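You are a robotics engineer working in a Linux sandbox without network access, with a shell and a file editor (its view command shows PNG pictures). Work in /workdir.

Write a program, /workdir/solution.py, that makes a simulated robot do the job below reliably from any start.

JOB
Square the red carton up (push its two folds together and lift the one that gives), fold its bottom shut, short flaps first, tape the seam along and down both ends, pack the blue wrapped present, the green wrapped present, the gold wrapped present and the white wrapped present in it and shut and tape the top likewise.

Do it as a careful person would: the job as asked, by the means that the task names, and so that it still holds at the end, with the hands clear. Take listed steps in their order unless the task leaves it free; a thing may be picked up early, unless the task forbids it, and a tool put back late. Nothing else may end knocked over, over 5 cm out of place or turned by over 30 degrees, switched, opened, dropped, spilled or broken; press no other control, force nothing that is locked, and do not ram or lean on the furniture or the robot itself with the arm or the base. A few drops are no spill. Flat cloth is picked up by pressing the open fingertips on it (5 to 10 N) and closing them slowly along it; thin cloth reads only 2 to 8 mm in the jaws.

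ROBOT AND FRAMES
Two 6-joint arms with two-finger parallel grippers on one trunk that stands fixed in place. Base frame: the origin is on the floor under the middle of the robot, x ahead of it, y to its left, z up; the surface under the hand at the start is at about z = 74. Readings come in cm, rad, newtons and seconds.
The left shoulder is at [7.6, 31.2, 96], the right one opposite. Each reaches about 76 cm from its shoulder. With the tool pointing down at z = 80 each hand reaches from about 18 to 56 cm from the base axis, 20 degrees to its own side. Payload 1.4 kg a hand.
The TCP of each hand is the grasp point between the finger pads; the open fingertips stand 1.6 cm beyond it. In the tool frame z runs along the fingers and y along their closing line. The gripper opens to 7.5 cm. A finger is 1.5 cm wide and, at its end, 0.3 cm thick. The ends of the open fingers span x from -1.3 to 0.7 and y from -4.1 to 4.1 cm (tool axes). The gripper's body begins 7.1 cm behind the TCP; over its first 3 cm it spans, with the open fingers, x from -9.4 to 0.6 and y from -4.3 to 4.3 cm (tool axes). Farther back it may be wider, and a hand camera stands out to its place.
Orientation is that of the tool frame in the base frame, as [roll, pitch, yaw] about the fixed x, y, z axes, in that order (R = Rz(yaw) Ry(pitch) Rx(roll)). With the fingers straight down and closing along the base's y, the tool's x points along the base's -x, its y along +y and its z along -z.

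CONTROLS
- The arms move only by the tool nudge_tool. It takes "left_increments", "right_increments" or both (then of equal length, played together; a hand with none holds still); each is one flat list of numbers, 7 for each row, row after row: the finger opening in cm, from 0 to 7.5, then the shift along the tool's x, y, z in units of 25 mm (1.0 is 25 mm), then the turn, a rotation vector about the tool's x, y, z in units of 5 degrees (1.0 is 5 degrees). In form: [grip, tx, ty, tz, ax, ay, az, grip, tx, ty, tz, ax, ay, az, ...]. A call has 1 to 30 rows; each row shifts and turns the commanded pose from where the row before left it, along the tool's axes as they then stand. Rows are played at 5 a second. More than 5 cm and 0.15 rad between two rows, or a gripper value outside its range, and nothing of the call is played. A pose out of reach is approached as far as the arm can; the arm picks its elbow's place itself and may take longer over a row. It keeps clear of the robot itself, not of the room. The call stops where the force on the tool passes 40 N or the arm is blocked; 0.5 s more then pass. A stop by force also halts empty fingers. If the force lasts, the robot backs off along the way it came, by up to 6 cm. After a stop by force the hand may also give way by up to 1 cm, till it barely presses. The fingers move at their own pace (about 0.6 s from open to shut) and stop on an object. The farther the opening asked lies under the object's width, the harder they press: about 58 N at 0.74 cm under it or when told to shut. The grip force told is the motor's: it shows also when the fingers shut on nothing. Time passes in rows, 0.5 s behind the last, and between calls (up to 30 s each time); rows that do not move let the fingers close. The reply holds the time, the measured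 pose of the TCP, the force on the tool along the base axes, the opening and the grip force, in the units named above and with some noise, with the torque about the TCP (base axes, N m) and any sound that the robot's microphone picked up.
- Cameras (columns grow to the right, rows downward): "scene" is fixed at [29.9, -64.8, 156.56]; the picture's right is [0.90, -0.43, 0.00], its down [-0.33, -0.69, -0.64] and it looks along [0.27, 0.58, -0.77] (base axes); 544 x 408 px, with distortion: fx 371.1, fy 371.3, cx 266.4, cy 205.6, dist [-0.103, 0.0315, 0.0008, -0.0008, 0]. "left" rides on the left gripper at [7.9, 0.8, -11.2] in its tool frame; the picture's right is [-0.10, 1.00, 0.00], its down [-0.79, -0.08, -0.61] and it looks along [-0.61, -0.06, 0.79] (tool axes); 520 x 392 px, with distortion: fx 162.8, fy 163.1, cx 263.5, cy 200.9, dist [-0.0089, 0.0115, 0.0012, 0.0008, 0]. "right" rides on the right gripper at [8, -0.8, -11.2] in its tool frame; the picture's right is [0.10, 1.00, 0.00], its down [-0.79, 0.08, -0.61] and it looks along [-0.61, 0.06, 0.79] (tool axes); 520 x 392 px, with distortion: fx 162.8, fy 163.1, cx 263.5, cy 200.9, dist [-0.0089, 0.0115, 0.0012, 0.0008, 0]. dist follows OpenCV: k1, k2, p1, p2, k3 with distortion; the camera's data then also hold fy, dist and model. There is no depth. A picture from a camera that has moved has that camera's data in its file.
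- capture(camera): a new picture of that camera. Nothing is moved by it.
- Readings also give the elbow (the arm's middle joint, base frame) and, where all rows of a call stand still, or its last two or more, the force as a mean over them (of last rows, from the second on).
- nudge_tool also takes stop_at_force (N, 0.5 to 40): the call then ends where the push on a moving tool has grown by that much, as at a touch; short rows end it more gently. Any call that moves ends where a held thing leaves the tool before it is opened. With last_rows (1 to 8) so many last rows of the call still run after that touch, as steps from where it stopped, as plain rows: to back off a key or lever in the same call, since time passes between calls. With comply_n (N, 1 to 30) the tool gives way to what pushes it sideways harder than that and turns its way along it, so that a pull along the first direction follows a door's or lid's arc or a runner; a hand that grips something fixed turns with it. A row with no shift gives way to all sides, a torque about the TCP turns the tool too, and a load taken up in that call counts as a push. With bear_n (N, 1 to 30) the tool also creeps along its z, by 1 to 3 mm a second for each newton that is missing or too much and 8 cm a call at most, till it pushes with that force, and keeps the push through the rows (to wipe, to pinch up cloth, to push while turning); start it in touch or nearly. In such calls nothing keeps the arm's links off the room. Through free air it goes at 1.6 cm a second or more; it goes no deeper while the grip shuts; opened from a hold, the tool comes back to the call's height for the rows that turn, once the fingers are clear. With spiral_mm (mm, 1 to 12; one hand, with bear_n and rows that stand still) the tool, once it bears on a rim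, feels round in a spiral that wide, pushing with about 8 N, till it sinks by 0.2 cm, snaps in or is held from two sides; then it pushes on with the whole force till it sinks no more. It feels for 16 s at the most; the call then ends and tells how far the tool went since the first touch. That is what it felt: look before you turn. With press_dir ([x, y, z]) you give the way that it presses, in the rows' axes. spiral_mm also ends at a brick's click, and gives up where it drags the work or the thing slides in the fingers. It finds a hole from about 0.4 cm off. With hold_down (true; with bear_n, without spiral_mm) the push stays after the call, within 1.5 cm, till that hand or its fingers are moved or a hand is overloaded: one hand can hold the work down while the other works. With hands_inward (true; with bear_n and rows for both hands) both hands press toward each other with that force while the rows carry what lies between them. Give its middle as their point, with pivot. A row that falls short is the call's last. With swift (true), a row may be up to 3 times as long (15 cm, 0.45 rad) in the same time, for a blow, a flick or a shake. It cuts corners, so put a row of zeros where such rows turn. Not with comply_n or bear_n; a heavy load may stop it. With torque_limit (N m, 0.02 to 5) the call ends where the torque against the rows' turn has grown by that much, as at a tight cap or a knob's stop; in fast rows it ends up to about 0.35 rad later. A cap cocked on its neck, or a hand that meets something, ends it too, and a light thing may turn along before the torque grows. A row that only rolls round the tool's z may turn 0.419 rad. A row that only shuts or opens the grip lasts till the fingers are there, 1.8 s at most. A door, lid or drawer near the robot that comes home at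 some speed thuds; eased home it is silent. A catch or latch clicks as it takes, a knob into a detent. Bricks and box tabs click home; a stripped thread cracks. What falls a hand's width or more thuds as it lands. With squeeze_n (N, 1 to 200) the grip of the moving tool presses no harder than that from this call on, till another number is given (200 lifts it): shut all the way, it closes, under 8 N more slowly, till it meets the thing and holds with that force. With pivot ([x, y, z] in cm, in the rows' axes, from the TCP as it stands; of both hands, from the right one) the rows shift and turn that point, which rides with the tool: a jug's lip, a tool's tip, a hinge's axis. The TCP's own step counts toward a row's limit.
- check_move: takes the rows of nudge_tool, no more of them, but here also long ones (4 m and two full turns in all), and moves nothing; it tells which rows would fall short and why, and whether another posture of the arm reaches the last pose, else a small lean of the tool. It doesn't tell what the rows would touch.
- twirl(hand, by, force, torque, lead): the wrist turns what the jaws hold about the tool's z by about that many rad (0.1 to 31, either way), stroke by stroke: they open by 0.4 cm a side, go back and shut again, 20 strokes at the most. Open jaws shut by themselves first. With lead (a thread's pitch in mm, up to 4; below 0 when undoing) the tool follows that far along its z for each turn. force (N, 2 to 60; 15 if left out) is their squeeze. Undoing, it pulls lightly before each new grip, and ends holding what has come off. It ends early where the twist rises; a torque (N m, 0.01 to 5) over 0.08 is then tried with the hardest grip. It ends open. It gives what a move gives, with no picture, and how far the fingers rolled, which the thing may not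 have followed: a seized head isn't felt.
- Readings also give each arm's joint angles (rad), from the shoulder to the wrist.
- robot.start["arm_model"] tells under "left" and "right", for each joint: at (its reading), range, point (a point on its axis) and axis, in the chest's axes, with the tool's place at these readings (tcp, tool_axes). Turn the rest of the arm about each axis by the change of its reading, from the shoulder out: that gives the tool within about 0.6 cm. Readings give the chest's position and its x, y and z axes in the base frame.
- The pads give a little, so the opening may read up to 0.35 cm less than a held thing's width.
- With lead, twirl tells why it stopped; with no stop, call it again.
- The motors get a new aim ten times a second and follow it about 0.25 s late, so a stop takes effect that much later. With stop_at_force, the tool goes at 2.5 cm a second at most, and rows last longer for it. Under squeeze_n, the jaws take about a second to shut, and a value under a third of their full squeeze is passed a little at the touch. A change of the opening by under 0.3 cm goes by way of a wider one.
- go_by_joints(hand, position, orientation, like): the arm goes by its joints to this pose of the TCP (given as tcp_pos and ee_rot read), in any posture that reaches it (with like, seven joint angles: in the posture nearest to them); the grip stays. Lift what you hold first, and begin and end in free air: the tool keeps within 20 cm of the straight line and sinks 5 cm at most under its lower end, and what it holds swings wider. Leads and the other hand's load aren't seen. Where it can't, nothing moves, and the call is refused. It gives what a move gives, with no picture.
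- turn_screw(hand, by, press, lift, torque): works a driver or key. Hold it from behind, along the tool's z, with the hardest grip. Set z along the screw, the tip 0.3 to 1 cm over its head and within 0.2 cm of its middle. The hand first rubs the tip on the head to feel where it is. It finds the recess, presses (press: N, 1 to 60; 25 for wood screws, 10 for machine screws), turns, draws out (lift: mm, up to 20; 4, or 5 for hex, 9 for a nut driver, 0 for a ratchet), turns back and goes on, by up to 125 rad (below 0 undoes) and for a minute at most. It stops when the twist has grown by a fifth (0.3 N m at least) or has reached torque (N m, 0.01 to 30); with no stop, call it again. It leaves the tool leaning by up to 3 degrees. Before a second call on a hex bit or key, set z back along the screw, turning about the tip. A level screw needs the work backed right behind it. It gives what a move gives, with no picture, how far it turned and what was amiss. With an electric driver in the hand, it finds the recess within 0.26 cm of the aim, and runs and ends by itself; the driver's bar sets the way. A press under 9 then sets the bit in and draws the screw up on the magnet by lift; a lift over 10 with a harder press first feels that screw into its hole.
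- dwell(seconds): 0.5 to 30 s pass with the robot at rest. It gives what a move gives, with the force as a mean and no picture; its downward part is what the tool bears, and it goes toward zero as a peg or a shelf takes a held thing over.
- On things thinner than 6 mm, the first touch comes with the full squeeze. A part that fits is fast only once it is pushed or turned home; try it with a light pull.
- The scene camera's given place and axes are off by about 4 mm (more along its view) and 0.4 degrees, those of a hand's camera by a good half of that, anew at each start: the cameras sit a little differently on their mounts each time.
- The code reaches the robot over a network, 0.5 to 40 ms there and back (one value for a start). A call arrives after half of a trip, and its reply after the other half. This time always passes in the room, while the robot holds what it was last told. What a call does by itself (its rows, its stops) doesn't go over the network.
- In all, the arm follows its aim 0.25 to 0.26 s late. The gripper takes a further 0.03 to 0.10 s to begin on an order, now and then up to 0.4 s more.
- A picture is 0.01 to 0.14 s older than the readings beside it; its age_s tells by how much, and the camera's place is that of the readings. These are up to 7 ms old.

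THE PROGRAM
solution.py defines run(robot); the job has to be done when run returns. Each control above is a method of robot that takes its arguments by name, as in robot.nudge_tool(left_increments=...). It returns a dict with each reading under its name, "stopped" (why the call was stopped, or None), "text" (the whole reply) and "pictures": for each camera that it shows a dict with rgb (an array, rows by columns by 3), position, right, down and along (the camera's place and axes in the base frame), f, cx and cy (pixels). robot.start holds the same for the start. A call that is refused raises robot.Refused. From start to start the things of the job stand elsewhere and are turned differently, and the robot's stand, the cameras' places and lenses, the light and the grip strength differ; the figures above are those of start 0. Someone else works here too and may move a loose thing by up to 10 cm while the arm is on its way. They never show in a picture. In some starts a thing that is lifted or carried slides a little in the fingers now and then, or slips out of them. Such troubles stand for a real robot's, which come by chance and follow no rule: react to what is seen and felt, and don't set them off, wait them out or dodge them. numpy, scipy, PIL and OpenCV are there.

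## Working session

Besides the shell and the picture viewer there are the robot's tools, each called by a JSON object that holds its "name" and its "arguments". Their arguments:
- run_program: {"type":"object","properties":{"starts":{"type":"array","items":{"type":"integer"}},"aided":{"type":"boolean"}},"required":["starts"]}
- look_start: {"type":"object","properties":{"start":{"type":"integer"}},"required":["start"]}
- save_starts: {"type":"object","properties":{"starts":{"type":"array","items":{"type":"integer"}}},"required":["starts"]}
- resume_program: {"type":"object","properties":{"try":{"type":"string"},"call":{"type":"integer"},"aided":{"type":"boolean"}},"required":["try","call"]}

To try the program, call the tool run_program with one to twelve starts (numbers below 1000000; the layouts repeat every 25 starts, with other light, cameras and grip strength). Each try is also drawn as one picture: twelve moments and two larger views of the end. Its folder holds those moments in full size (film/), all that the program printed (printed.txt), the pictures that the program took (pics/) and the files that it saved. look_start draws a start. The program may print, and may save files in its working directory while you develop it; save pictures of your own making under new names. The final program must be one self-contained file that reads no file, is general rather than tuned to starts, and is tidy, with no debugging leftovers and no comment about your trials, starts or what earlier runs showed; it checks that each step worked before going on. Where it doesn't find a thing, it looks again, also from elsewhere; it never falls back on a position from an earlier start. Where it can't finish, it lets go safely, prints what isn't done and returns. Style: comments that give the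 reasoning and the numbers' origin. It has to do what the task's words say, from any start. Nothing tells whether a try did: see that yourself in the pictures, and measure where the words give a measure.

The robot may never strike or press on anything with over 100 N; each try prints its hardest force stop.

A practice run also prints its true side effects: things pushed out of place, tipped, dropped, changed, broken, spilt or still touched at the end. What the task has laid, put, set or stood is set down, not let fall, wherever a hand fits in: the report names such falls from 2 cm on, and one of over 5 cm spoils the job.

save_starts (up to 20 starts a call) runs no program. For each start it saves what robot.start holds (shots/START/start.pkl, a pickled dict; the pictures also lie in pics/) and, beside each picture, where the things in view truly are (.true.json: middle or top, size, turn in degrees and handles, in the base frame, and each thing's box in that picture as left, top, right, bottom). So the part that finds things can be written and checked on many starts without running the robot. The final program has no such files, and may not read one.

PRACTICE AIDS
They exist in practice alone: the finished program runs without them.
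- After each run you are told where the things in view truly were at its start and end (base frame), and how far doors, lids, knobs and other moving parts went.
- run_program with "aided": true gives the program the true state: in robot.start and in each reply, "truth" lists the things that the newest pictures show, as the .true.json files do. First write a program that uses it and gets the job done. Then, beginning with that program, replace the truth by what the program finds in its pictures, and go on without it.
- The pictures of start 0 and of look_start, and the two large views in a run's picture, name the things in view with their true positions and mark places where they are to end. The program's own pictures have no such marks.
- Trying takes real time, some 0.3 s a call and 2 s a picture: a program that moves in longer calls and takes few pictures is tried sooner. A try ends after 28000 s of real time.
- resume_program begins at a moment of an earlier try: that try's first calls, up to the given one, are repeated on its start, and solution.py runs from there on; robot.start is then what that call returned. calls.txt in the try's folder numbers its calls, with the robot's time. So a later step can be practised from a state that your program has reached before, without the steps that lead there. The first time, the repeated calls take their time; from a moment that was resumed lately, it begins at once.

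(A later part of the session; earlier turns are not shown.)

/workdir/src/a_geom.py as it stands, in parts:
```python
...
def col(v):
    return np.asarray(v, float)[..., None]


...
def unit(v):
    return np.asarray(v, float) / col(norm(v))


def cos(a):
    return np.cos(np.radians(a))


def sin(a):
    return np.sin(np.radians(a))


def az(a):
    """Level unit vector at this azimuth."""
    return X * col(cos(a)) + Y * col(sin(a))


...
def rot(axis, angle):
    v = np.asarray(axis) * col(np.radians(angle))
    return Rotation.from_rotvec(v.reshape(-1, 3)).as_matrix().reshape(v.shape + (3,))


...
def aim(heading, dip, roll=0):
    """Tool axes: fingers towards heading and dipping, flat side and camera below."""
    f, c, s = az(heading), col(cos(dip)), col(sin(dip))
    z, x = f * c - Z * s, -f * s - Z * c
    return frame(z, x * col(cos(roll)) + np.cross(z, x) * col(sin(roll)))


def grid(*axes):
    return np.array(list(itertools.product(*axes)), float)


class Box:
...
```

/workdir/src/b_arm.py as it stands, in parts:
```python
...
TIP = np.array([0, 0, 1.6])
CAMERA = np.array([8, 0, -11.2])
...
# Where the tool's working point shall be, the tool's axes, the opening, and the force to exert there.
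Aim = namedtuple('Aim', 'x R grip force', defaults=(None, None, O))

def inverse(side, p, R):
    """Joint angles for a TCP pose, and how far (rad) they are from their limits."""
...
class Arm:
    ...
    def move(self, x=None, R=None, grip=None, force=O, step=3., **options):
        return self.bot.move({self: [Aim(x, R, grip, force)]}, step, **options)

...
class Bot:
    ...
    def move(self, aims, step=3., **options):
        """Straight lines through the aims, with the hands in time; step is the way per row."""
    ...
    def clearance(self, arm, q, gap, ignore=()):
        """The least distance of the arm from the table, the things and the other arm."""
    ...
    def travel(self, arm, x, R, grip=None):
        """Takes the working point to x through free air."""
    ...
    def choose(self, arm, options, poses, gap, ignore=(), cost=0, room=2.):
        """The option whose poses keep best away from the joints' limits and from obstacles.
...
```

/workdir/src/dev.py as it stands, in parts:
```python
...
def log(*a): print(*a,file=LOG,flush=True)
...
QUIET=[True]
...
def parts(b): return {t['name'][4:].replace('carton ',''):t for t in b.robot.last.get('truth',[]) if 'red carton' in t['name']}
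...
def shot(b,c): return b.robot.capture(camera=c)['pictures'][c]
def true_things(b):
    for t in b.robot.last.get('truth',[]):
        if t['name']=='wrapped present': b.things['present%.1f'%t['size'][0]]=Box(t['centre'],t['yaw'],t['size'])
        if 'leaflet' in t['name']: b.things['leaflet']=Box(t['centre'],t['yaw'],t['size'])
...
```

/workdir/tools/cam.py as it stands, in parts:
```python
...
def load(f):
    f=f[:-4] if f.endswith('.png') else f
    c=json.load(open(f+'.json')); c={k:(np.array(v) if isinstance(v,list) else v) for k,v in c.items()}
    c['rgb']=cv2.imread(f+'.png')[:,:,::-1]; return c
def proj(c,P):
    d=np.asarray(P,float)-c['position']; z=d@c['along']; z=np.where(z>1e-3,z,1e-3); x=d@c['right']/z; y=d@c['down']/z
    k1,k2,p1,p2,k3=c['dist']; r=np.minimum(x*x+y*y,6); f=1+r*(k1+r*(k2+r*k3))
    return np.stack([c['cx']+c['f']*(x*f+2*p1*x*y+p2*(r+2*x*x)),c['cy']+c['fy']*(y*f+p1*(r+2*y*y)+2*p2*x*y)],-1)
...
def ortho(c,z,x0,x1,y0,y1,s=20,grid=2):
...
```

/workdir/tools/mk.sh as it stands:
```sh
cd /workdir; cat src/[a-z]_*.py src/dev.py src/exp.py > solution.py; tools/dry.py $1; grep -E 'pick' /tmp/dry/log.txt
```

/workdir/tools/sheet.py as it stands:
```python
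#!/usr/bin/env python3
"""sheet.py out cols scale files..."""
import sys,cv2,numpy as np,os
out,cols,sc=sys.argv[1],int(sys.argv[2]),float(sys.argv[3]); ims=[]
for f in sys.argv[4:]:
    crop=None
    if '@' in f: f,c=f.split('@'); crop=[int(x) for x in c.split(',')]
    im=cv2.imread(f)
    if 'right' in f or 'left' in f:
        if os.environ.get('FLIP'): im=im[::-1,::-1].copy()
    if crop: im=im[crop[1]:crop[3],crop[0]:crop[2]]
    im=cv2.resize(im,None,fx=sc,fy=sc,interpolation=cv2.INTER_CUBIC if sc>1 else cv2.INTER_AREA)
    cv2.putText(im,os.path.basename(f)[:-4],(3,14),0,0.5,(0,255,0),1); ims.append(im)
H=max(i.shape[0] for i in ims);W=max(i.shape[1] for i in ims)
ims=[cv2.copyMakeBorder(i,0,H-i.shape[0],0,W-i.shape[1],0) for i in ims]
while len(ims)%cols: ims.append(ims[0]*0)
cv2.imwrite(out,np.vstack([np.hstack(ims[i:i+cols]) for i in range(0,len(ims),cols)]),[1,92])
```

View /workdir/view/a.jpg

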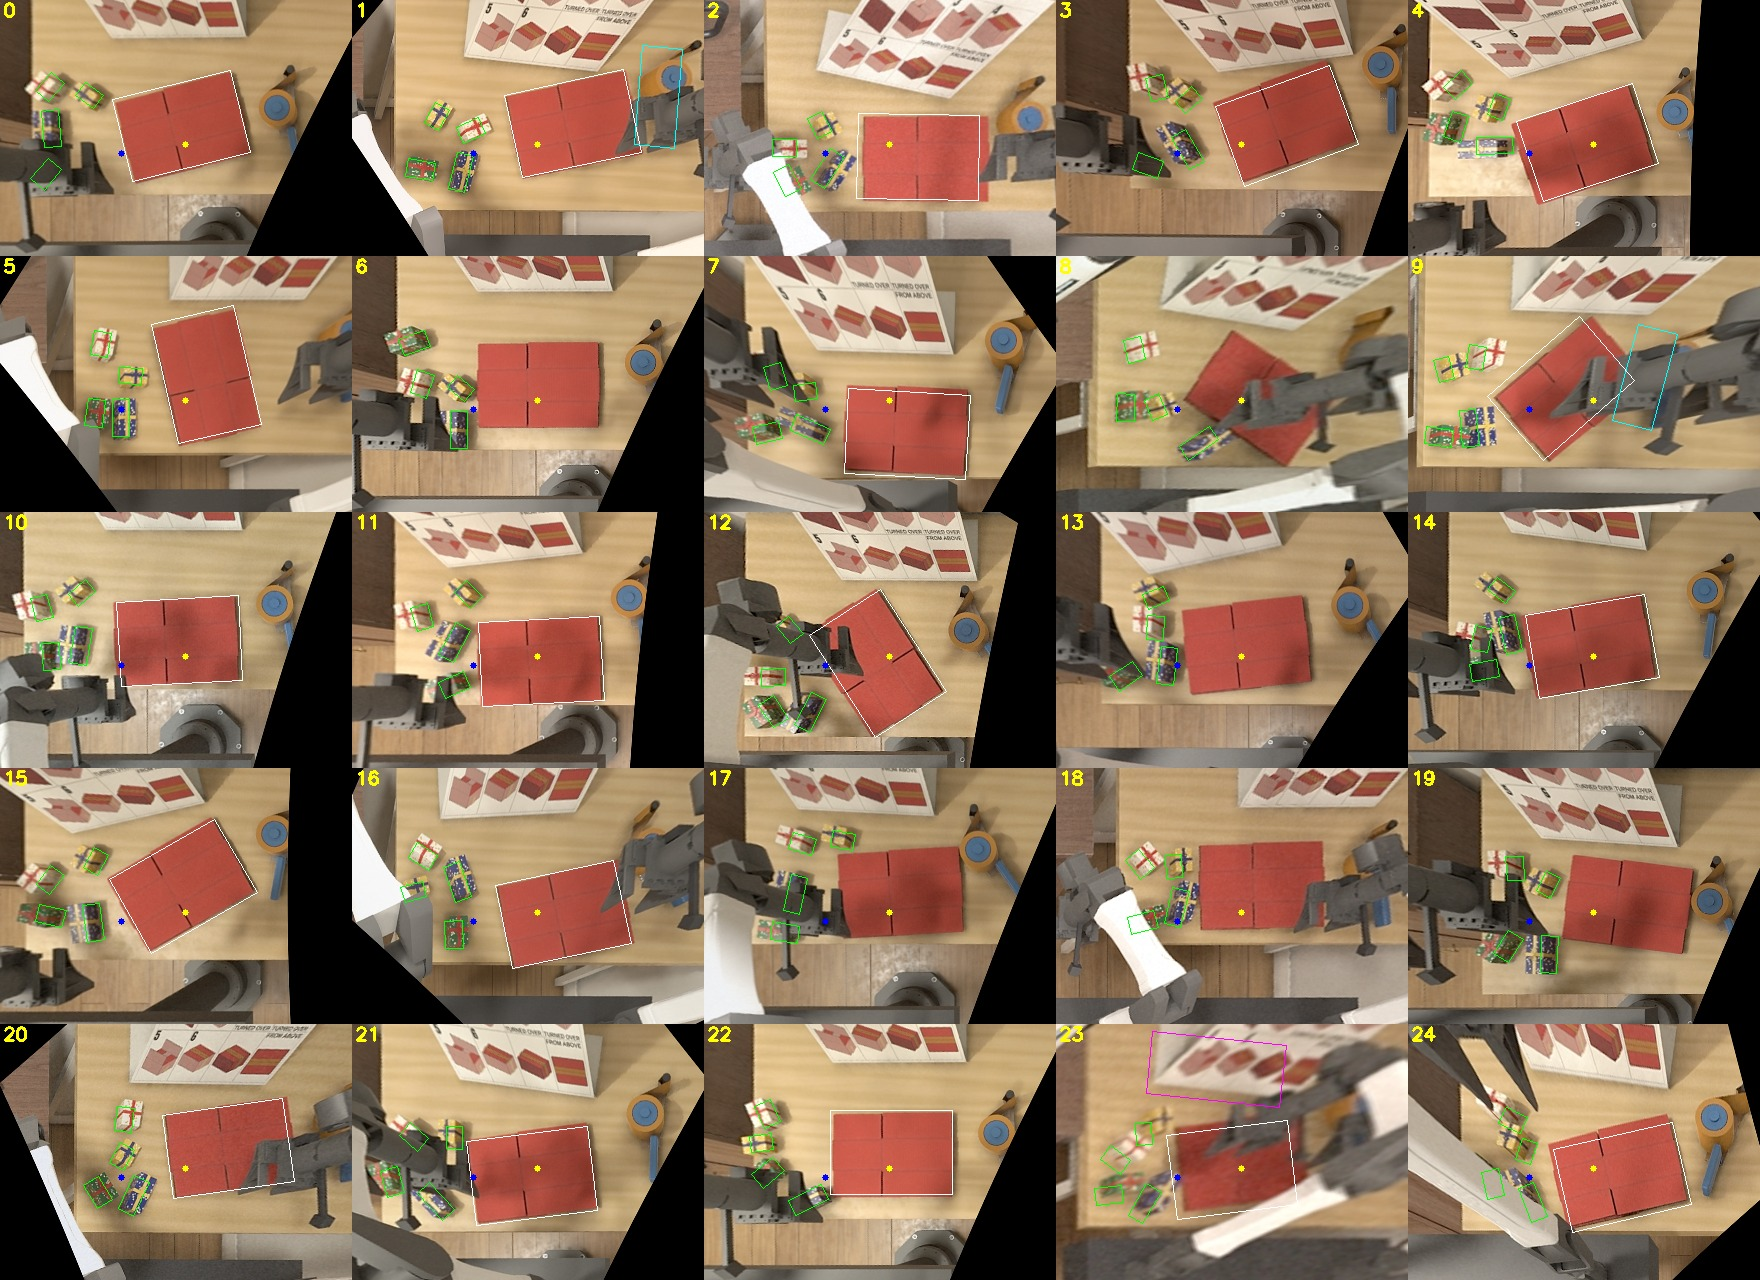

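```bash
cd /workdir; python3 - <<'E'
import sys; sys.path.insert(0,'tools')
from cam import *; import glob
np.set_printoptions(precision=2,suppress=True,linewidth=200)
print(json.load(open('shots/1/pics/000_scene.true.json')))
print(json.load(open('shots/1/pics/000_right.json')))
for s in list(range(0,40,2)):
    T={}
    for f in glob.glob('shots/%d/pics/*.true.json'%s):
        for t in json.load(open(f))['things']: T[t['name']]=t
    if 'red carton' not in T: continue
    t=T['red carton']; e=np.array([np.cos(np.radians(t['yaw'])),np.sin(np.radians(t['yaw'])),0]); n=np.array([-e[1],e[0],0])
    out=[]
    for cam in ('scene','right','left'):
        c=load('shots/%d/pics/000_%s'%(s,cam)); im=c['rgb'].astype(float)+1
        def samp(P):
            uv=proj(c,P).round().astype(int); ok=(uv>=0).all(1)&(uv[:,0]<im.shape[1])&(uv[:,1]<im.shape[0]); v=im[uv[ok,1],uv[ok,0]]; v=v[v[:,0]>1.25*v[:,2]]
            if len(v)<8: return '-'
            m=np.median(v,0); return '%3d %.2f %.2f'%(m[0],np.log(m[0]/m[1]),np.log(m[2]/m[1]))
        P=np.array([np.array(t['centre'])+a*e+b*n for a in range(-6,22,2) for b in range(-8,9,2)])
        Q=np.array([(x,y,74) for x in range(36,60,2) for y in range(-66,16,2)],float); d=Q-(np.array(t['centre'])+8*e); Q=Q[(abs(d@e)>23)|(abs(d@n)>17)]
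        out.append('%s | %s'%(samp(P),samp(Q)))
    print(s,'  ||  '.join(out))
E
```

```text
{'time_s': 0.0, 'things': [{'name': 'red carton', 'centre': [49.6, -23.3, 74.2], 'size': [22.0, 10.1, 0.4], 'yaw': -78.0, 'tilt': 0, 'foot_top_z': [74.0, 74.3], 'box': [241, 172, 306, 225]}, {'name': 'wrapped present', 'centre': [36.0, 3.9, 75.9], 'size': [11.5, 5.2, 3.8], 'yaw': -14.0, 'tilt': 0, 'foot_top_z': [74.0, 77.8], 'box': [235, 264, 293, 324]}, {'name': 'red carton inside', 'top': [45.2, -24.3, 82.3], 'size': [20.8, 14.8], 'yaw': -78.0}, {'name': 'wrapped present', 'centre': [36.9, 16.5, 76.0], 'size': [8.5, 5.5, 4.0], 'yaw': -100.0, 'tilt': 0, 'foot_top_z': [74.0, 78.0], 'box': [197, 313, 250, 370]}, {'name': 'wrapped present', 'centre': [53.6, 11.4, 75.7], 'size': [7.0, 5.0, 3.4], 'yaw': 150.0, 'tilt': 0, 'foot_top_z': [74.0, 77.4], 'box': [155, 258, 191, 301]}, {'name': 'wrapped present', 'centre': [49.3, 0.7, 76.0], 'size': [7.5, 5.4, 4.0], 'yaw': 114.0, 'tilt': 0, 'foot_top_z': [74.0, 78.0], 'box': [203, 231, 236, 272]}, {'name': 'red carton front bottom flap', 'centre': [40.7, -25.2, 74.2], 'handles': [[36.8, -22.4, 74.2]], 'moves': 'turns', 'axis': [-0.21, 0.98, 0.0], 'pivot': [44.7, -24.4, 74.2], 'now': 0.0, 'shut_open': [90.0, 0.0], 'box': [284, 167, 343, 234]}, {'name': 'red carton left bottom flap', 'centre': [40.4, -22.2, 74.8], 'handles': [[37.8, -25.4, 74.9]], 'moves': 'turns', 'axis': [0.21, -0.98, 0.03], 'pivot': [44.4, -21.4, 74.8], 'now': 0.0, 'shut_open': [90.0, 0.0], 'box': [282, 172, 336, 233]}, {'name': 'red carton back bottom flap', 'centre': [44.0, -40.9, 75.1], 'handles': [[41.5, -45.0, 75.1]], 'moves': 'turns', 'axis': [0.21, -0.98, 0.0], 'pivot': [47.9, -40.0, 75.1], 'now': 0.0, 'shut_open': [90.0, 0.0], 'box': [306, 119, 360, 181]}, {'name':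 'red carton left wall', 'centre': [49.0, -20.4, 74.8], 'moves': 'turns', 'axis': [-0.98, -0.21, 0.0], 'pivot': [50.6, -28.2, 74.9], 'now': 2.0, 'shut_open': [90.0, 0.0], 'box': [243, 161, 304, 224]}, {'name': 'red carton back wall', 'centre': [52.9, -39.0, 75.1], 'moves': 'turns', 'axis': [-0.98, -0.21, 0.0], 'pivot': [55.2, -49.8, 74.9], 'now': 178.0, 'shut_open': [90.0, 0.0], 'box': [266, 104, 326, 173]}, {'name': 'red carton left top flap', 'centre': [57.5, -18.6, 74.8], 'handles': [[60.7, -17.9, 74.8]], 'moves': 'turns', 'axis': [-0.21, 0.98, -0.03], 'pivot': [53.6, -19.4, 74.8], 'now': 0.0, 'shut_open': [90.0, 0.0], 'box': [212, 153, 267, 210]}, {'name': 'red carton front top flap', 'centre': [58.5, -21.5, 74.2], 'handles': [[61.7, -20.8, 74.2]], 'moves': 'turns', 'axis': [0.21, -0.98, 0.0], 'pivot': [54.6, -22.3, 74.2], 'now': 0.0, 'shut_open': [90.0, 0.0], 'box': [210, 152, 266, 211]}, {'name': 'red carton back top flap', 'centre': [61.8, -37.1, 75.1], 'handles': [[65.0, -36.4, 75.1]], 'moves': 'turns', 'axis': [-0.21, 0.98, 0.0], 'pivot': [57.9, -38.0, 75.1], 'now': 0.0, 'shut_open': [90.0, 0.0], 'box': [237, 98, 295, 160]}, {'name': 'kettle switch', 'centre': [63.8, 51.3, 85.8], 'handles': [[63.4, 51.0, 86.2]], 'moves': 'turns', 'axis': [0.5, -0.87, 0.0], 'pivot': [67.2, 53.2, 85.8], 'now': 0.0, 'shut_open': [0.0, 14.0]}, {'name': 'blue tape gun', 'centre': [59.6, -57.8, 76.9], 'size': [30.7, 12.5, 5.8], 'yaw': -5.0, 'tilt': 0, 'foot_top_z': [74.0, 79.8], 'handles': [[50.1, -58.7, 76.9]], 'box': [280, 45, 317, 98]}]}
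{'position': [28.53, -31.14, 106.56], 'right': [-0.1059, 0.9944, 0.0047], 'down': [0.7865, 0.0809, 0.6123], 'along': [0.6085, 0.0686, -0.7907], 'f': 162.8, 'cx': 263.5, 'cy': 200.9, 'fy': 163.1, 'dist': [-0.0089, 0.0115, 0.0012, 0.0008, 0], 'model': 'radial', 'age_s': 0.027}
0 156 1.16 -0.31 | 132 0.30 -0.52  ||  168 1.13 -0.25 | 141 0.30 -0.50  ||  173 1.15 -0.26 | 179 0.27 -0.48
2 189 1.11 -0.20 | 173 0.31 -0.43  ||  161 1.15 -0.27 | 137 0.31 -0.48  ||  222 1.09 -0.22 | 194 0.32 -0.45
4 132 1.21 -0.28 | 159 0.36 -0.41  ||  140 1.07 -0.19 | 165 0.21 -0.39  ||  135 1.17 -0.24 | 148 0.34 -0.48
10 139 1.13 -0.20 | 155 0.22 -0.43  ||  144 1.08 -0.18 | 168 0.21 -0.42  ||  163 1.10 -0.16 | 205 0.21 -0.39
12 168 1.15 -0.23 | 143 0.29 -0.45  ||  183 1.12 -0.20 | 152 0.25 -0.42  ||  167 1.11 -0.25 | 159 0.25 -0.54
14 122 1.17 -0.24 | 127 0.26 -0.47  ||  126 1.12 -0.28 | 140 0.28 -0.50  ||  143 1.23 -0.34 | 154 0.44 -0.48
16 152 1.13 -0.23 | 131 0.24 -0.45  ||  153 1.10 -0.22 | 135 0.22 -0.47  ||  204 1.12 -0.23 | 184 0.24 -0.46
20 146 1.13 -0.23 | 147 0.23 -0.47  ||  215 1.07 -0.26 | 172 0.31 -0.46  ||  163 1.10 -0.30 | 172 0.21 -0.58
22 182 1.11 -0.27 | 177 0.23 -0.47  ||  190 1.07 -0.24 | 169 0.22 -0.47  ||  181 1.06 -0.19 | 190 0.17 -0.47
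24 172 1.10 -0.24 | 152 0.30 -0.46  ||  192 1.11 -0.24 | 155 0.33 -0.50  ||  157 1.11 -0.21 | 145 0.25 -0.43
26 142 1.18 -0.32 | 168 0.33 -0.53  ||  141 1.10 -0.28 | 135 0.27 -0.45  ||  156 1.14 -0.27 | 171 0.25 -0.49
28 148 1.01 -0.02 | 144 0.12 -0.25  ||  190 1.07 -0.13 | 165 0.22 -0.36  ||  211 1.02 -0.11 | 201 0.16 -0.35
30 137 1.15 -0.28 | 141 0.22 -0.54  ||  162 1.14 -0.29 | 147 0.26 -0.48  ||  159 1.10 -0.26 | 179 0.22 -0.49
32 138 1.19 -0.27 | 145 0.26 -0.46  ||  135 1.17 -0.30 | 148 0.24 -0.48  ||  133 1.18 -0.28 | 142 0.32 -0.48
34 127 1.08 -0.18 | 105 0.25 -0.38  ||  123 1.03 -0.15 | 147 0.11 -0.33  ||  133 1.18 -0.25 | 162 0.27 -0.41
36 210 1.11 -0.28 | 139 0.29 -0.47  ||  242 1.07 -0.24 | 214 0.24 -0.48  ||  212 1.09 -0.27 | 168 0.35 -0.48
```

```bash
cd /workdir; ls runs/019*/pics runs/023*/pics runs/030*/pics runs/040*/pics runs/035*/pics runs/017*/pics | grep -v json | tr '\n' ' '; FLIP=1 tools/sheet.py view/a.jpg 3 1 $(ls runs/019*/pics/*.png | tail -3) $(ls runs/030*/pics/*.png | tail -3) $(ls runs/040*/pics/*.png | tail -3)
```

```text
runs/017_start21/pics: 000_left.png 000_right.png 000_scene.png 001_scene.png 034_scene.png 040_scene.png  runs/019_start21/pics: 043_scene.png 052_scene.png 058_scene.png  runs/023_start21/pics: 060_scene.png 070_scene.png 078_scene.png 086_scene.png 096_scene.png 103_left.png 104_right.png 105_scene.png  runs/030_start21/pics: 147_scene.png 159_scene.png 162_scene.png 172_left.png 173_right.png 174_scene.png  runs/035_start21/pics: 187_left.png 191_scene.png 210_left.png 214_left.png  runs/040_start21/pics: 260_left.png 262_right.png 263_scene.png 
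```

View /workdir/view/a.jpg

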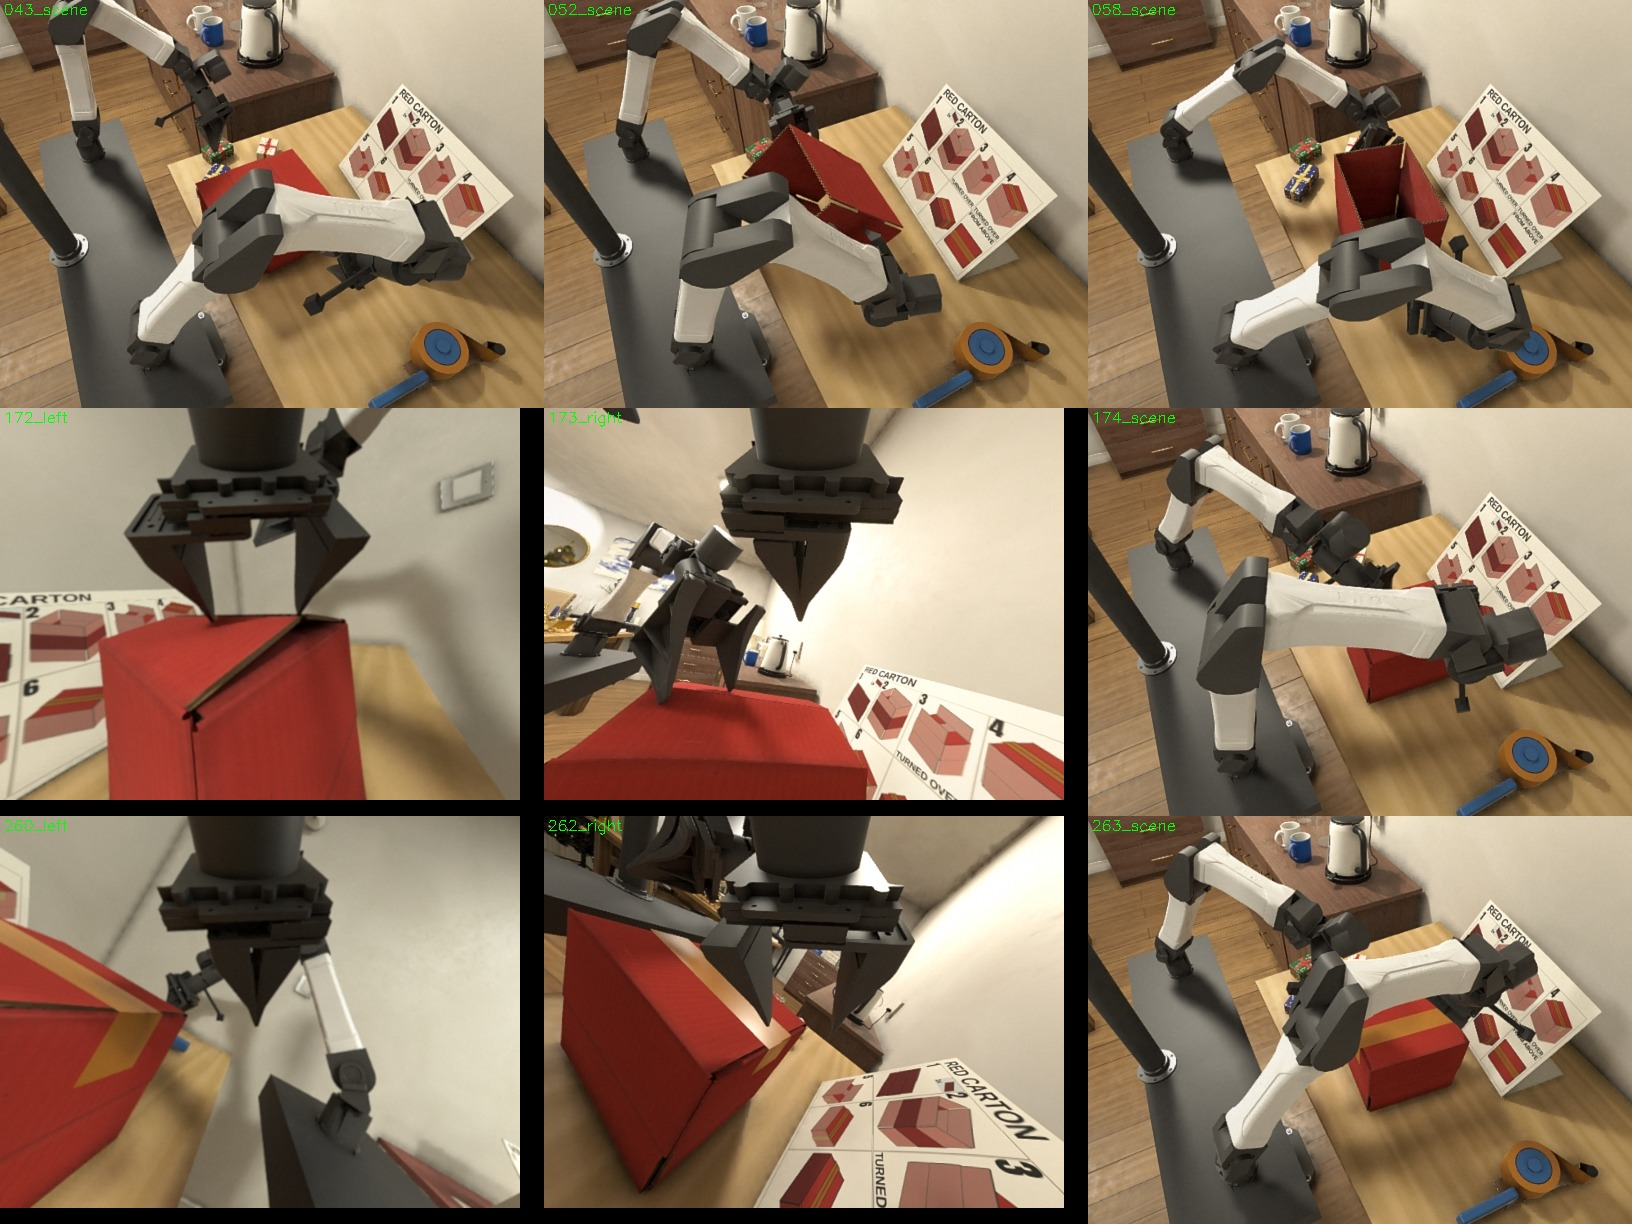

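```bash
cd /workdir; sed -i "s/defaults=(None, None, O))/defaults=(None, None, None, O))/" src/b_arm.py
cat >> src/dev.py <<'E'
def pick(b,arm,G,poses,gap,ignore=(),cost=0,room=2.):
    g,s=b.choose(arm,G,poses,gap,ignore,cost,room); log('pick',arm.name,'%.2f'%s,g); return poses(g)
def peek(b,a,T,azs,els,ds,rolls=(-40,0,40),offs=(-45,-20,0,20,45)):
    def poses(g):
        d=aim(g[0],g[1],g[3]); R=aim(g[0]+g[4],g[1],g[3])@rot(Y,12); return [(T-d[...,2]*col(g[2])-R@CAMERA+R@a.at,R)]
    P=pick(b,a,grid(azs,els,ds,rolls,offs),poses,a.grip); b.travel(a,*P[0]); return shot(b,a.name)
E
cat > src/exp.py <<'E'
RESUME=(None,0)
def experiment(b):
    A,B=b.right,b.left; A.at=B.at=TIP
    b.move({A:[Aim(np.array([32,-24,102]),aim(0,88),0)],B:[Aim(np.array([32,20,102]),aim(0,88),0)]})
    T={}
    for c in ('scene','left','right'): shot(b,c); T.update(parts(b)); true_things(b)
    c=T['carton']; e=az(c['yaw']); C=np.array(c['centre'])+8*e; C[2]=75.3
    b.things['low']=Box([50,-20,76],0,[60,120,8])
    rng=np.random.default_rng(1)
    for a,park in ((A,[28,-50,104]),(B,[28,34,104])):
        n=0
        while n<11:
            h=rng.uniform(-40,100)*-a.side if a is A else rng.uniform(-100,-20); d=rng.uniform(25,88); r=rng.uniform(-70,70); R=aim(h,d,r); x=C-(R@unit([-.1,0,1]))*rng.uniform(24,36)-R@CAMERA+R@TIP
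            q,m=inverse(a.side,x-R@TIP,R)
            if m<.15 or b.clearance(a,q,0)<4: continue
            b.travel(a,x,R); shot(b,a.name); n+=1
        b.travel(a,np.array(park),aim(0,80))
    del b.things['low']
    d=az(-90); P={B:C-9*d-2*X,A:C+9*d-2*X}; R={}
    for a in (A,B):
        R[a]=pick(b,a,grid(range(-90,91,10),range(40,90,4)),lambda g:[(P[a]+3*Z,aim(g[0],g[1]))],0,cost=grid(range(-90,91,10),range(40,90,4))[:,1]*-.003,room=.5)[0][1]
        b.travel(a,P[a]+3*Z,R[a])
    QUIET[0]=False
    b.move({a:[Aim(P[a],force=-1*Z)] for a in P},1); b.move({a:[Aim(force=-4*Z)] for a in P},1)
    for t in (-5,-10,-15,-20):
        b.move({a:[Aim(C+rot(Z,t)@(P[a]-C),force=-4*Z)] for a in P},.5)
    for t in (2,4):
        b.move({a:[Aim(C+rot(Z,-20)@(P[a]-C)-t*X,force=-4*Z)] for a in P},.5)
    shot(b,'scene')
E
sh tools/mk.sh 5; sh tools/mk.sh 12
```

```text
dry ok sim 96 cpu 0.8
pick right 0.30 [-90.  88.]
pick left 0.30 [-60.  44.]
dry ok sim 92 cpu 0.7
pick right 0.30 [-90.  88.]
pick left 0.30 [-90.  76.]
```

{"name": "run_program", "arguments": {"starts": [5,12], "aided": true}}

```text
start 5: the program ran to its end; ended at 100 s after 61 calls; force stops 0; side effects: gift carton left bottom is still touched; gift carton back top is still touched; present blue is still touched; picture: runs/042_start5/film.png
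truly, at the start (base frame, cm): red carton middle [45.2, -28.3, 74.2], turned 13.0 degrees; wrapped present middle [39.5, 0.1, 75.9], turned 180.0 degrees; red carton inside top [46.2, -32.6, 82.3], turned 13.0 degrees; wrapped present middle [41.0, 8.2, 76.0], turned -7.0 degrees; wrapped present middle [52.5, -2.9, 75.7], turned -92.0 degrees; wrapped present middle [62.5, 6.4, 76.0], turned 169.0 degrees; red carton left wall middle [42.3, -29.0, 74.8], turned to 2.0 degrees (shut 90.0, open 0.0); red carton left bottom flap middle [44.3, -37.5, 74.8], turned to 0.0 degrees (shut 90.0, open 0.0); red carton front bottom flap middle [47.3, -37.2, 74.2], turned to 0.0 degrees (shut 90.0, open 0.0); red carton left top flap middle [40.3, -20.4, 74.8], turned to 0.0 degrees (shut 90.0, open 0.0); red carton front top flap middle [43.2, -19.4, 74.2], turned to 0.0 degrees (shut 90.0, open 0.0); red carton back wall middle [60.8, -24.6, 75.1], turned to 178.0 degrees (shut 90.0, open 0.0); red carton back bottom flap middle [62.9, -33.5, 75.1], turned to 0.0 degrees (shut 90.0, open 0.0); red carton back top flap middle [58.7, -15.8, 75.1], turned to 0.0 degrees (shut 90.0, open 0.0); red carton right top flap middle [61.8, -15.5, 74.5], turned to -0.0 degrees (shut 90.0, open 0.0); kettle switch middle [68.8, 41.3, 85.8], turned to 0.0 degrees (shut 0.0, open 14.0)
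truly, at the end (base frame, cm): red carton middle [44.4, -27.8, 74.2], turned 9.0 degrees; wrapped present middle [37.2, 0.5, 75.9], turned 175.0 degrees; red carton inside top [45.1, -32.2, 82.3], turned 9.0 degrees; wrapped present middle [41.0, 8.2, 76.0], turned -7.0 degrees; wrapped present middle [52.5, -2.9, 75.7], turned -92.0 degrees; wrapped present middle [62.5, 6.4, 76.0], turned 169.0 degrees; red carton front bottom flap middle [45.9, -36.8, 74.2], turned to 0.0 degrees (shut 90.0, open 0.0); red carton left bottom flap middle [42.9, -36.9, 74.8], turned to 0.3 degrees (shut 90.0, open 0.0); red carton left wall middle [41.4, -28.3, 74.8], turned to 2.0 degrees (shut 90.0, open 0.0); red carton back top flap middle [58.7, -16.2, 75.1], turned to 0.5 degrees (shut 90.0, open 0.0); red carton front top flap middle [42.9, -18.8, 74.2], turned to 0.0 degrees (shut 90.0, open 0.0); red carton left top flap middle [40.0, -19.7, 74.8], turned to 0.0 degrees (shut 90.0, open 0.0); red carton back wall middle [60.2, -25.2, 75.1], turned to 178.0 degrees (shut 90.0, open 0.0); red carton back bottom flap middle [61.7, -34.2, 75.1], turned to 0.0 degrees (shut 90.0, open 0.0); blue tape gun middle [60.1, -67.0, 76.9], turned -3.0 degrees; carton leaflet middle [87.4, -36.2, 87.3], turned -90.0 degrees
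truly, parts that move: red carton left wall turns from 90 (shut) to 0 (open) degrees: 2 at the start, 2 to 2 on the way, 2 at the end; red carton left bottom flap turns from 90 (shut) to 0 (open) degrees: 0 at the start, 0 to 0.4 on the way, 0.3 at the end; red carton front bottom flap turns from 90 (shut) to 0 (open) degrees: 0 at the start, 0 to 0 on the way, 0 at the end; red carton left top flap turns from 90 (shut) to 0 (open) degrees: 0 at the start, 0 to 0 on the way, 0 at the end; red carton front top flap turns from 90 (shut) to 0 (open) degrees: 0 at the start, 0 to 0 on the way, 0 at the end; red carton back wall turns from 90 (shut) to 0 (open) degrees: 178 at the start, 178 to 178 on the way, 178 at the end; red carton back bottom flap turns from 90 (shut) to 0 (open) degrees: 0 at the start, 0 to 0 on the way, 0 at the end; red carton back top flap turns from 90 (shut) to 0 (open) degrees: 0 at the start, 0 to 0.5 on the way, 0.5 at the end

start 12: the program ran to its end; ended at 94 s after 61 calls; force stops 0; side effects: gift carton left is still touched; gift carton back top is still touched; picture: runs/042_start12/film.png
truly, at the start (base frame, cm): red carton middle [36.0, -20.7, 74.2], turned 33.0 degrees; wrapped present middle [27.4, 4.7, 75.9], turned -28.0 degrees; red carton inside top [38.4, -24.5, 82.3], turned 33.0 degrees; wrapped present middle [27.6, 16.2, 76.0], turned 33.0 degrees; wrapped present middle [53.2, 11.2, 75.7], turned -141.0 degrees; wrapped present middle [38.3, 16.3, 76.0], turned -89.0 degrees; red carton left wall middle [33.5, -22.4, 74.8], turned to 2.0 degrees (shut 90.0, open 0.0); red carton left bottom flap middle [38.2, -29.7, 74.8], turned to 0.0 degrees (shut 90.0, open 0.0); red carton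 front bottom flap middle [41.0, -28.4, 74.2], turned to 0.0 degrees (shut 90.0, open 0.0); red carton left top flap middle [28.7, -15.1, 74.8], turned to 0.0 degrees (shut 90.0, open 0.0); red carton front top flap middle [31.0, -13.1, 74.2], turned to 0.0 degrees (shut 90.0, open 0.0); red carton back wall middle [49.4, -12.0, 75.1], turned to 178.0 degrees (shut 90.0, open 0.0); red carton back bottom flap middle [54.4, -19.6, 75.1], turned to 0.0 degrees (shut 90.0, open 0.0); red carton back top flap middle [44.3, -4.3, 75.1], turned to 0.0 degrees (shut 90.0, open 0.0); red carton right top flap middle [47.1, -3.0, 74.5], turned to -0.0 degrees (shut 90.0, open 0.0); kettle switch middle [58.8, 51.3, 85.8], turned to 0.0 degrees (shut 0.0, open 14.0)
truly, at the end (base frame, cm): red carton middle [34.1, -19.5, 74.2], turned 23.0 degrees; red carton inside top [35.8, -23.6, 82.3], turned 23.0 degrees; wrapped present middle [27.6, 16.2, 76.0], turned 33.0 degrees; wrapped present middle [53.2, 11.2, 75.7], turned -141.0 degrees; wrapped present middle [38.3, 16.3, 76.0], turned -89.0 degrees; red carton left bottom flap middle [34.7, -28.7, 74.8], turned to 0.3 degrees (shut 90.0, open 0.0); red carton left wall middle [31.3, -20.7, 74.8], turned to 2.0 degrees (shut 90.0, open 0.0); red carton back top flap middle [45.3, -4.9, 75.1], turned to 0.5 degrees (shut 90.0, open 0.0); red carton front bottom flap middle [37.6, -27.9, 74.2], turned to 0.0 degrees (shut 90.0, open 0.0); red carton back wall middle [48.8, -13.3, 75.1], turned to 178.0 degrees (shut 90.0, open 0.0); red carton front top flap middle [30.5, -11.1, 74.2], turned to 0.0 degrees (shut 90.0, open 0.0); red carton left top flap middle [27.9, -12.6, 74.8], turned to 0.0 degrees (shut 90.0, open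 0.0); red carton back bottom flap middle [52.4, -21.7, 75.1], turned to 0.0 degrees (shut 90.0, open 0.0); blue tape gun middle [49.2, -49.2, 76.9], turned 32.0 degrees; carton leaflet middle [78.2, -27.2, 87.3], turned -90.0 degrees
truly, parts that move: red carton left wall turns from 90 (shut) to 0 (open) degrees: 2 at the start, 2 to 2 on the way, 2 at the end; red carton left bottom flap turns from 90 (shut) to 0 (open) degrees: 0 at the start, 0 to 0.3 on the way, 0.3 at the end; red carton front bottom flap turns from 90 (shut) to 0 (open) degrees: 0 at the start, 0 to 0 on the way, 0 at the end; red carton left top flap turns from 90 (shut) to 0 (open) degrees: 0 at the start, 0 to 0 on the way, 0 at the end; red carton front top flap turns from 90 (shut) to 0 (open) degrees: 0 at the start, 0 to 0 on the way, 0 at the end; red carton back wall turns from 90 (shut) to 0 (open) degrees: 178 at the start, 178 to 178 on the way, 178 at the end; red carton back bottom flap turns from 90 (shut) to 0 (open) degrees: 0 at the start, 0 to 0 on the way, 0 at the end; red carton back top flap turns from 90 (shut) to 0 (open) degrees: 0 at the start, 0 to 0.5 on the way, 0.5 at the end
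```

```bash
cd /workdir; grep -v pick runs/042_start12/log.txt | cut -c1-200;  grep -v pick runs/042_start5/log.txt | cut -c1-200; python3 - <<'E'
import sys; sys.path.insert(0,'tools')
from cam import *
c=load('runs/042_start12/pics/004_right'); cv2.imwrite('view/a.jpg',ortho(c,74.8,15,75,-45,15,14,0))
E
```

```text
53 l 40.9,-7.0,75.3 e 0.2,0.3,-0.0 F 0,-0,-1 g0.0 | r 40.7,-25.5,75.4 e 0.0,-0.2,0.1 F 0,0,-2 g0.0 B 36.0,-20.7,74.2/33/0 
54 l 40.8,-7.1,75.3 e 0.1,0.3,-0.0 F 0,-0,-4 g0.0 | r 40.4,-25.7,75.1 e -0.3,-0.3,-0.2 F 0,0,-3 g0.0 B 36.0,-20.7,74.2/33/0 
55 l 40.9,-7.0,75.3 e -0.6,0.2,-0.0 F 1,-0,-4 g0.0 | r 40.4,-25.6,75.1 e 0.5,-0.5,-0.2 F -0,0,-3 g0.0 B 36.0,-20.7,74.2/33/0 
56 l 41.0,-7.0,75.3 e -1.3,0.2,0.0 F 2,-0,-5 g0.0 | r 40.0,-25.4,75.1 e 0.8,-0.5,-0.2 F -1,0,-2 g0.0 B 35.9,-20.7,74.2/33/0 
57 l 41.6,-6.8,75.3 e -1.5,0.3,0.0 F 2,-1,-5 g0.0 | r 39.3,-25.0,75.1 e 0.9,-0.5,-0.2 F -1,0,-2 g0.0 B 35.7,-20.2,74.2/30/0 
58 l 42.4,-6.7,75.3 e -1.5,0.5,0.0 F 2,-1,-5 g0.0 | r 38.6,-24.6,75.1 e 0.9,-0.5,-0.2 F -1,0,-2 g0.0 B 35.5,-19.7,74.2/26/0 
59 l 42.0,-6.9,75.3 e 0.1,0.3,0.0 F 1,-0,-4 g0.0 | r 36.6,-24.6,75.1 e 0.9,-0.5,-0.2 F -1,0,-1 g0.0 B 35.0,-19.5,74.2/24/0 
60 l 41.2,-7.1,75.3 e 1.3,0.1,-0.0 F -1,-0,-3 g0.0 | r 34.1,-24.6,75.0 e 0.3,-0.5,-0.3 F -0,0,-2 g0.0 B 34.1,-19.5,74.2/23/0 
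53 l 51.0,-17.5,75.9 e 0.0,-0.0,0.6 F 1,-2,-3 g0.0 | r 50.8,-35.7,75.2 e -0.2,-0.2,-0.1 F 0,-0,-1 g0.0 B 45.3,-28.3,74.2/13/0 
54 l 51.0,-17.5,75.8 e 0.0,-0.0,0.5 F 1,-1,-5 g0.0 | r 50.8,-35.8,75.2 e -0.2,-0.3,-0.1 F 0,0,-4 g0.0 B 45.3,-28.3,74.2/13/0 
55 l 51.4,-17.5,75.7 e -0.3,-0.2,0.4 F 0,-1,-5 g0.0 | r 50.8,-35.7,75.2 e 0.6,-0.4,-0.1 F -1,0,-3 g0.0 B 45.3,-28.3,74.2/13/0 
56 l 52.4,-17.5,75.7 e -0.2,-0.2,0.4 F 0,-1,-5 g0.0 | r 50.6,-35.6,75.2 e 1.2,-0.6,-0.1 F -1,0,-3 g0.0 B 45.3,-28.3,74.2/13/0 
57 l 53.2,-17.4,75.8 e -0.2,-0.1,0.5 F 1,-1,-5 g0.0 | r 50.1,-35.4,75.2 e 1.4,-0.7,-0.1 F -2,0,-3 g0.0 B 45.2,-28.3,74.2/13/0 
58 l 54.1,-17.5,75.7 e -0.1,-0.2,0.4 F 0,-1,-5 g0.0 | r 49.3,-35.0,75.2 e 1.3,-0.8,-0.1 F -1,0,-3 g0.0 B 45.1,-28.2,74.2/12/0 
59 l 52.8,-17.6,75.8 e 0.6,-0.2,0.5 F 0,0,-4 g0.0 | r 47.3,-34.7,75.1 e 1.3,-0.4,-0.2 F -1,0,-2 g0.0 B 44.8,-28.0,74.2/11/0 
60 l 50.9,-17.5,75.8 e 0.7,-0.1,0.5 F -0,0,-4 g0.0 | r 45.2,-34.5,75.1 e 1.1,-0.2,-0.2 F -1,-0,-2 g0.0 B 44.4,-27.8,74.2/9/0 
```

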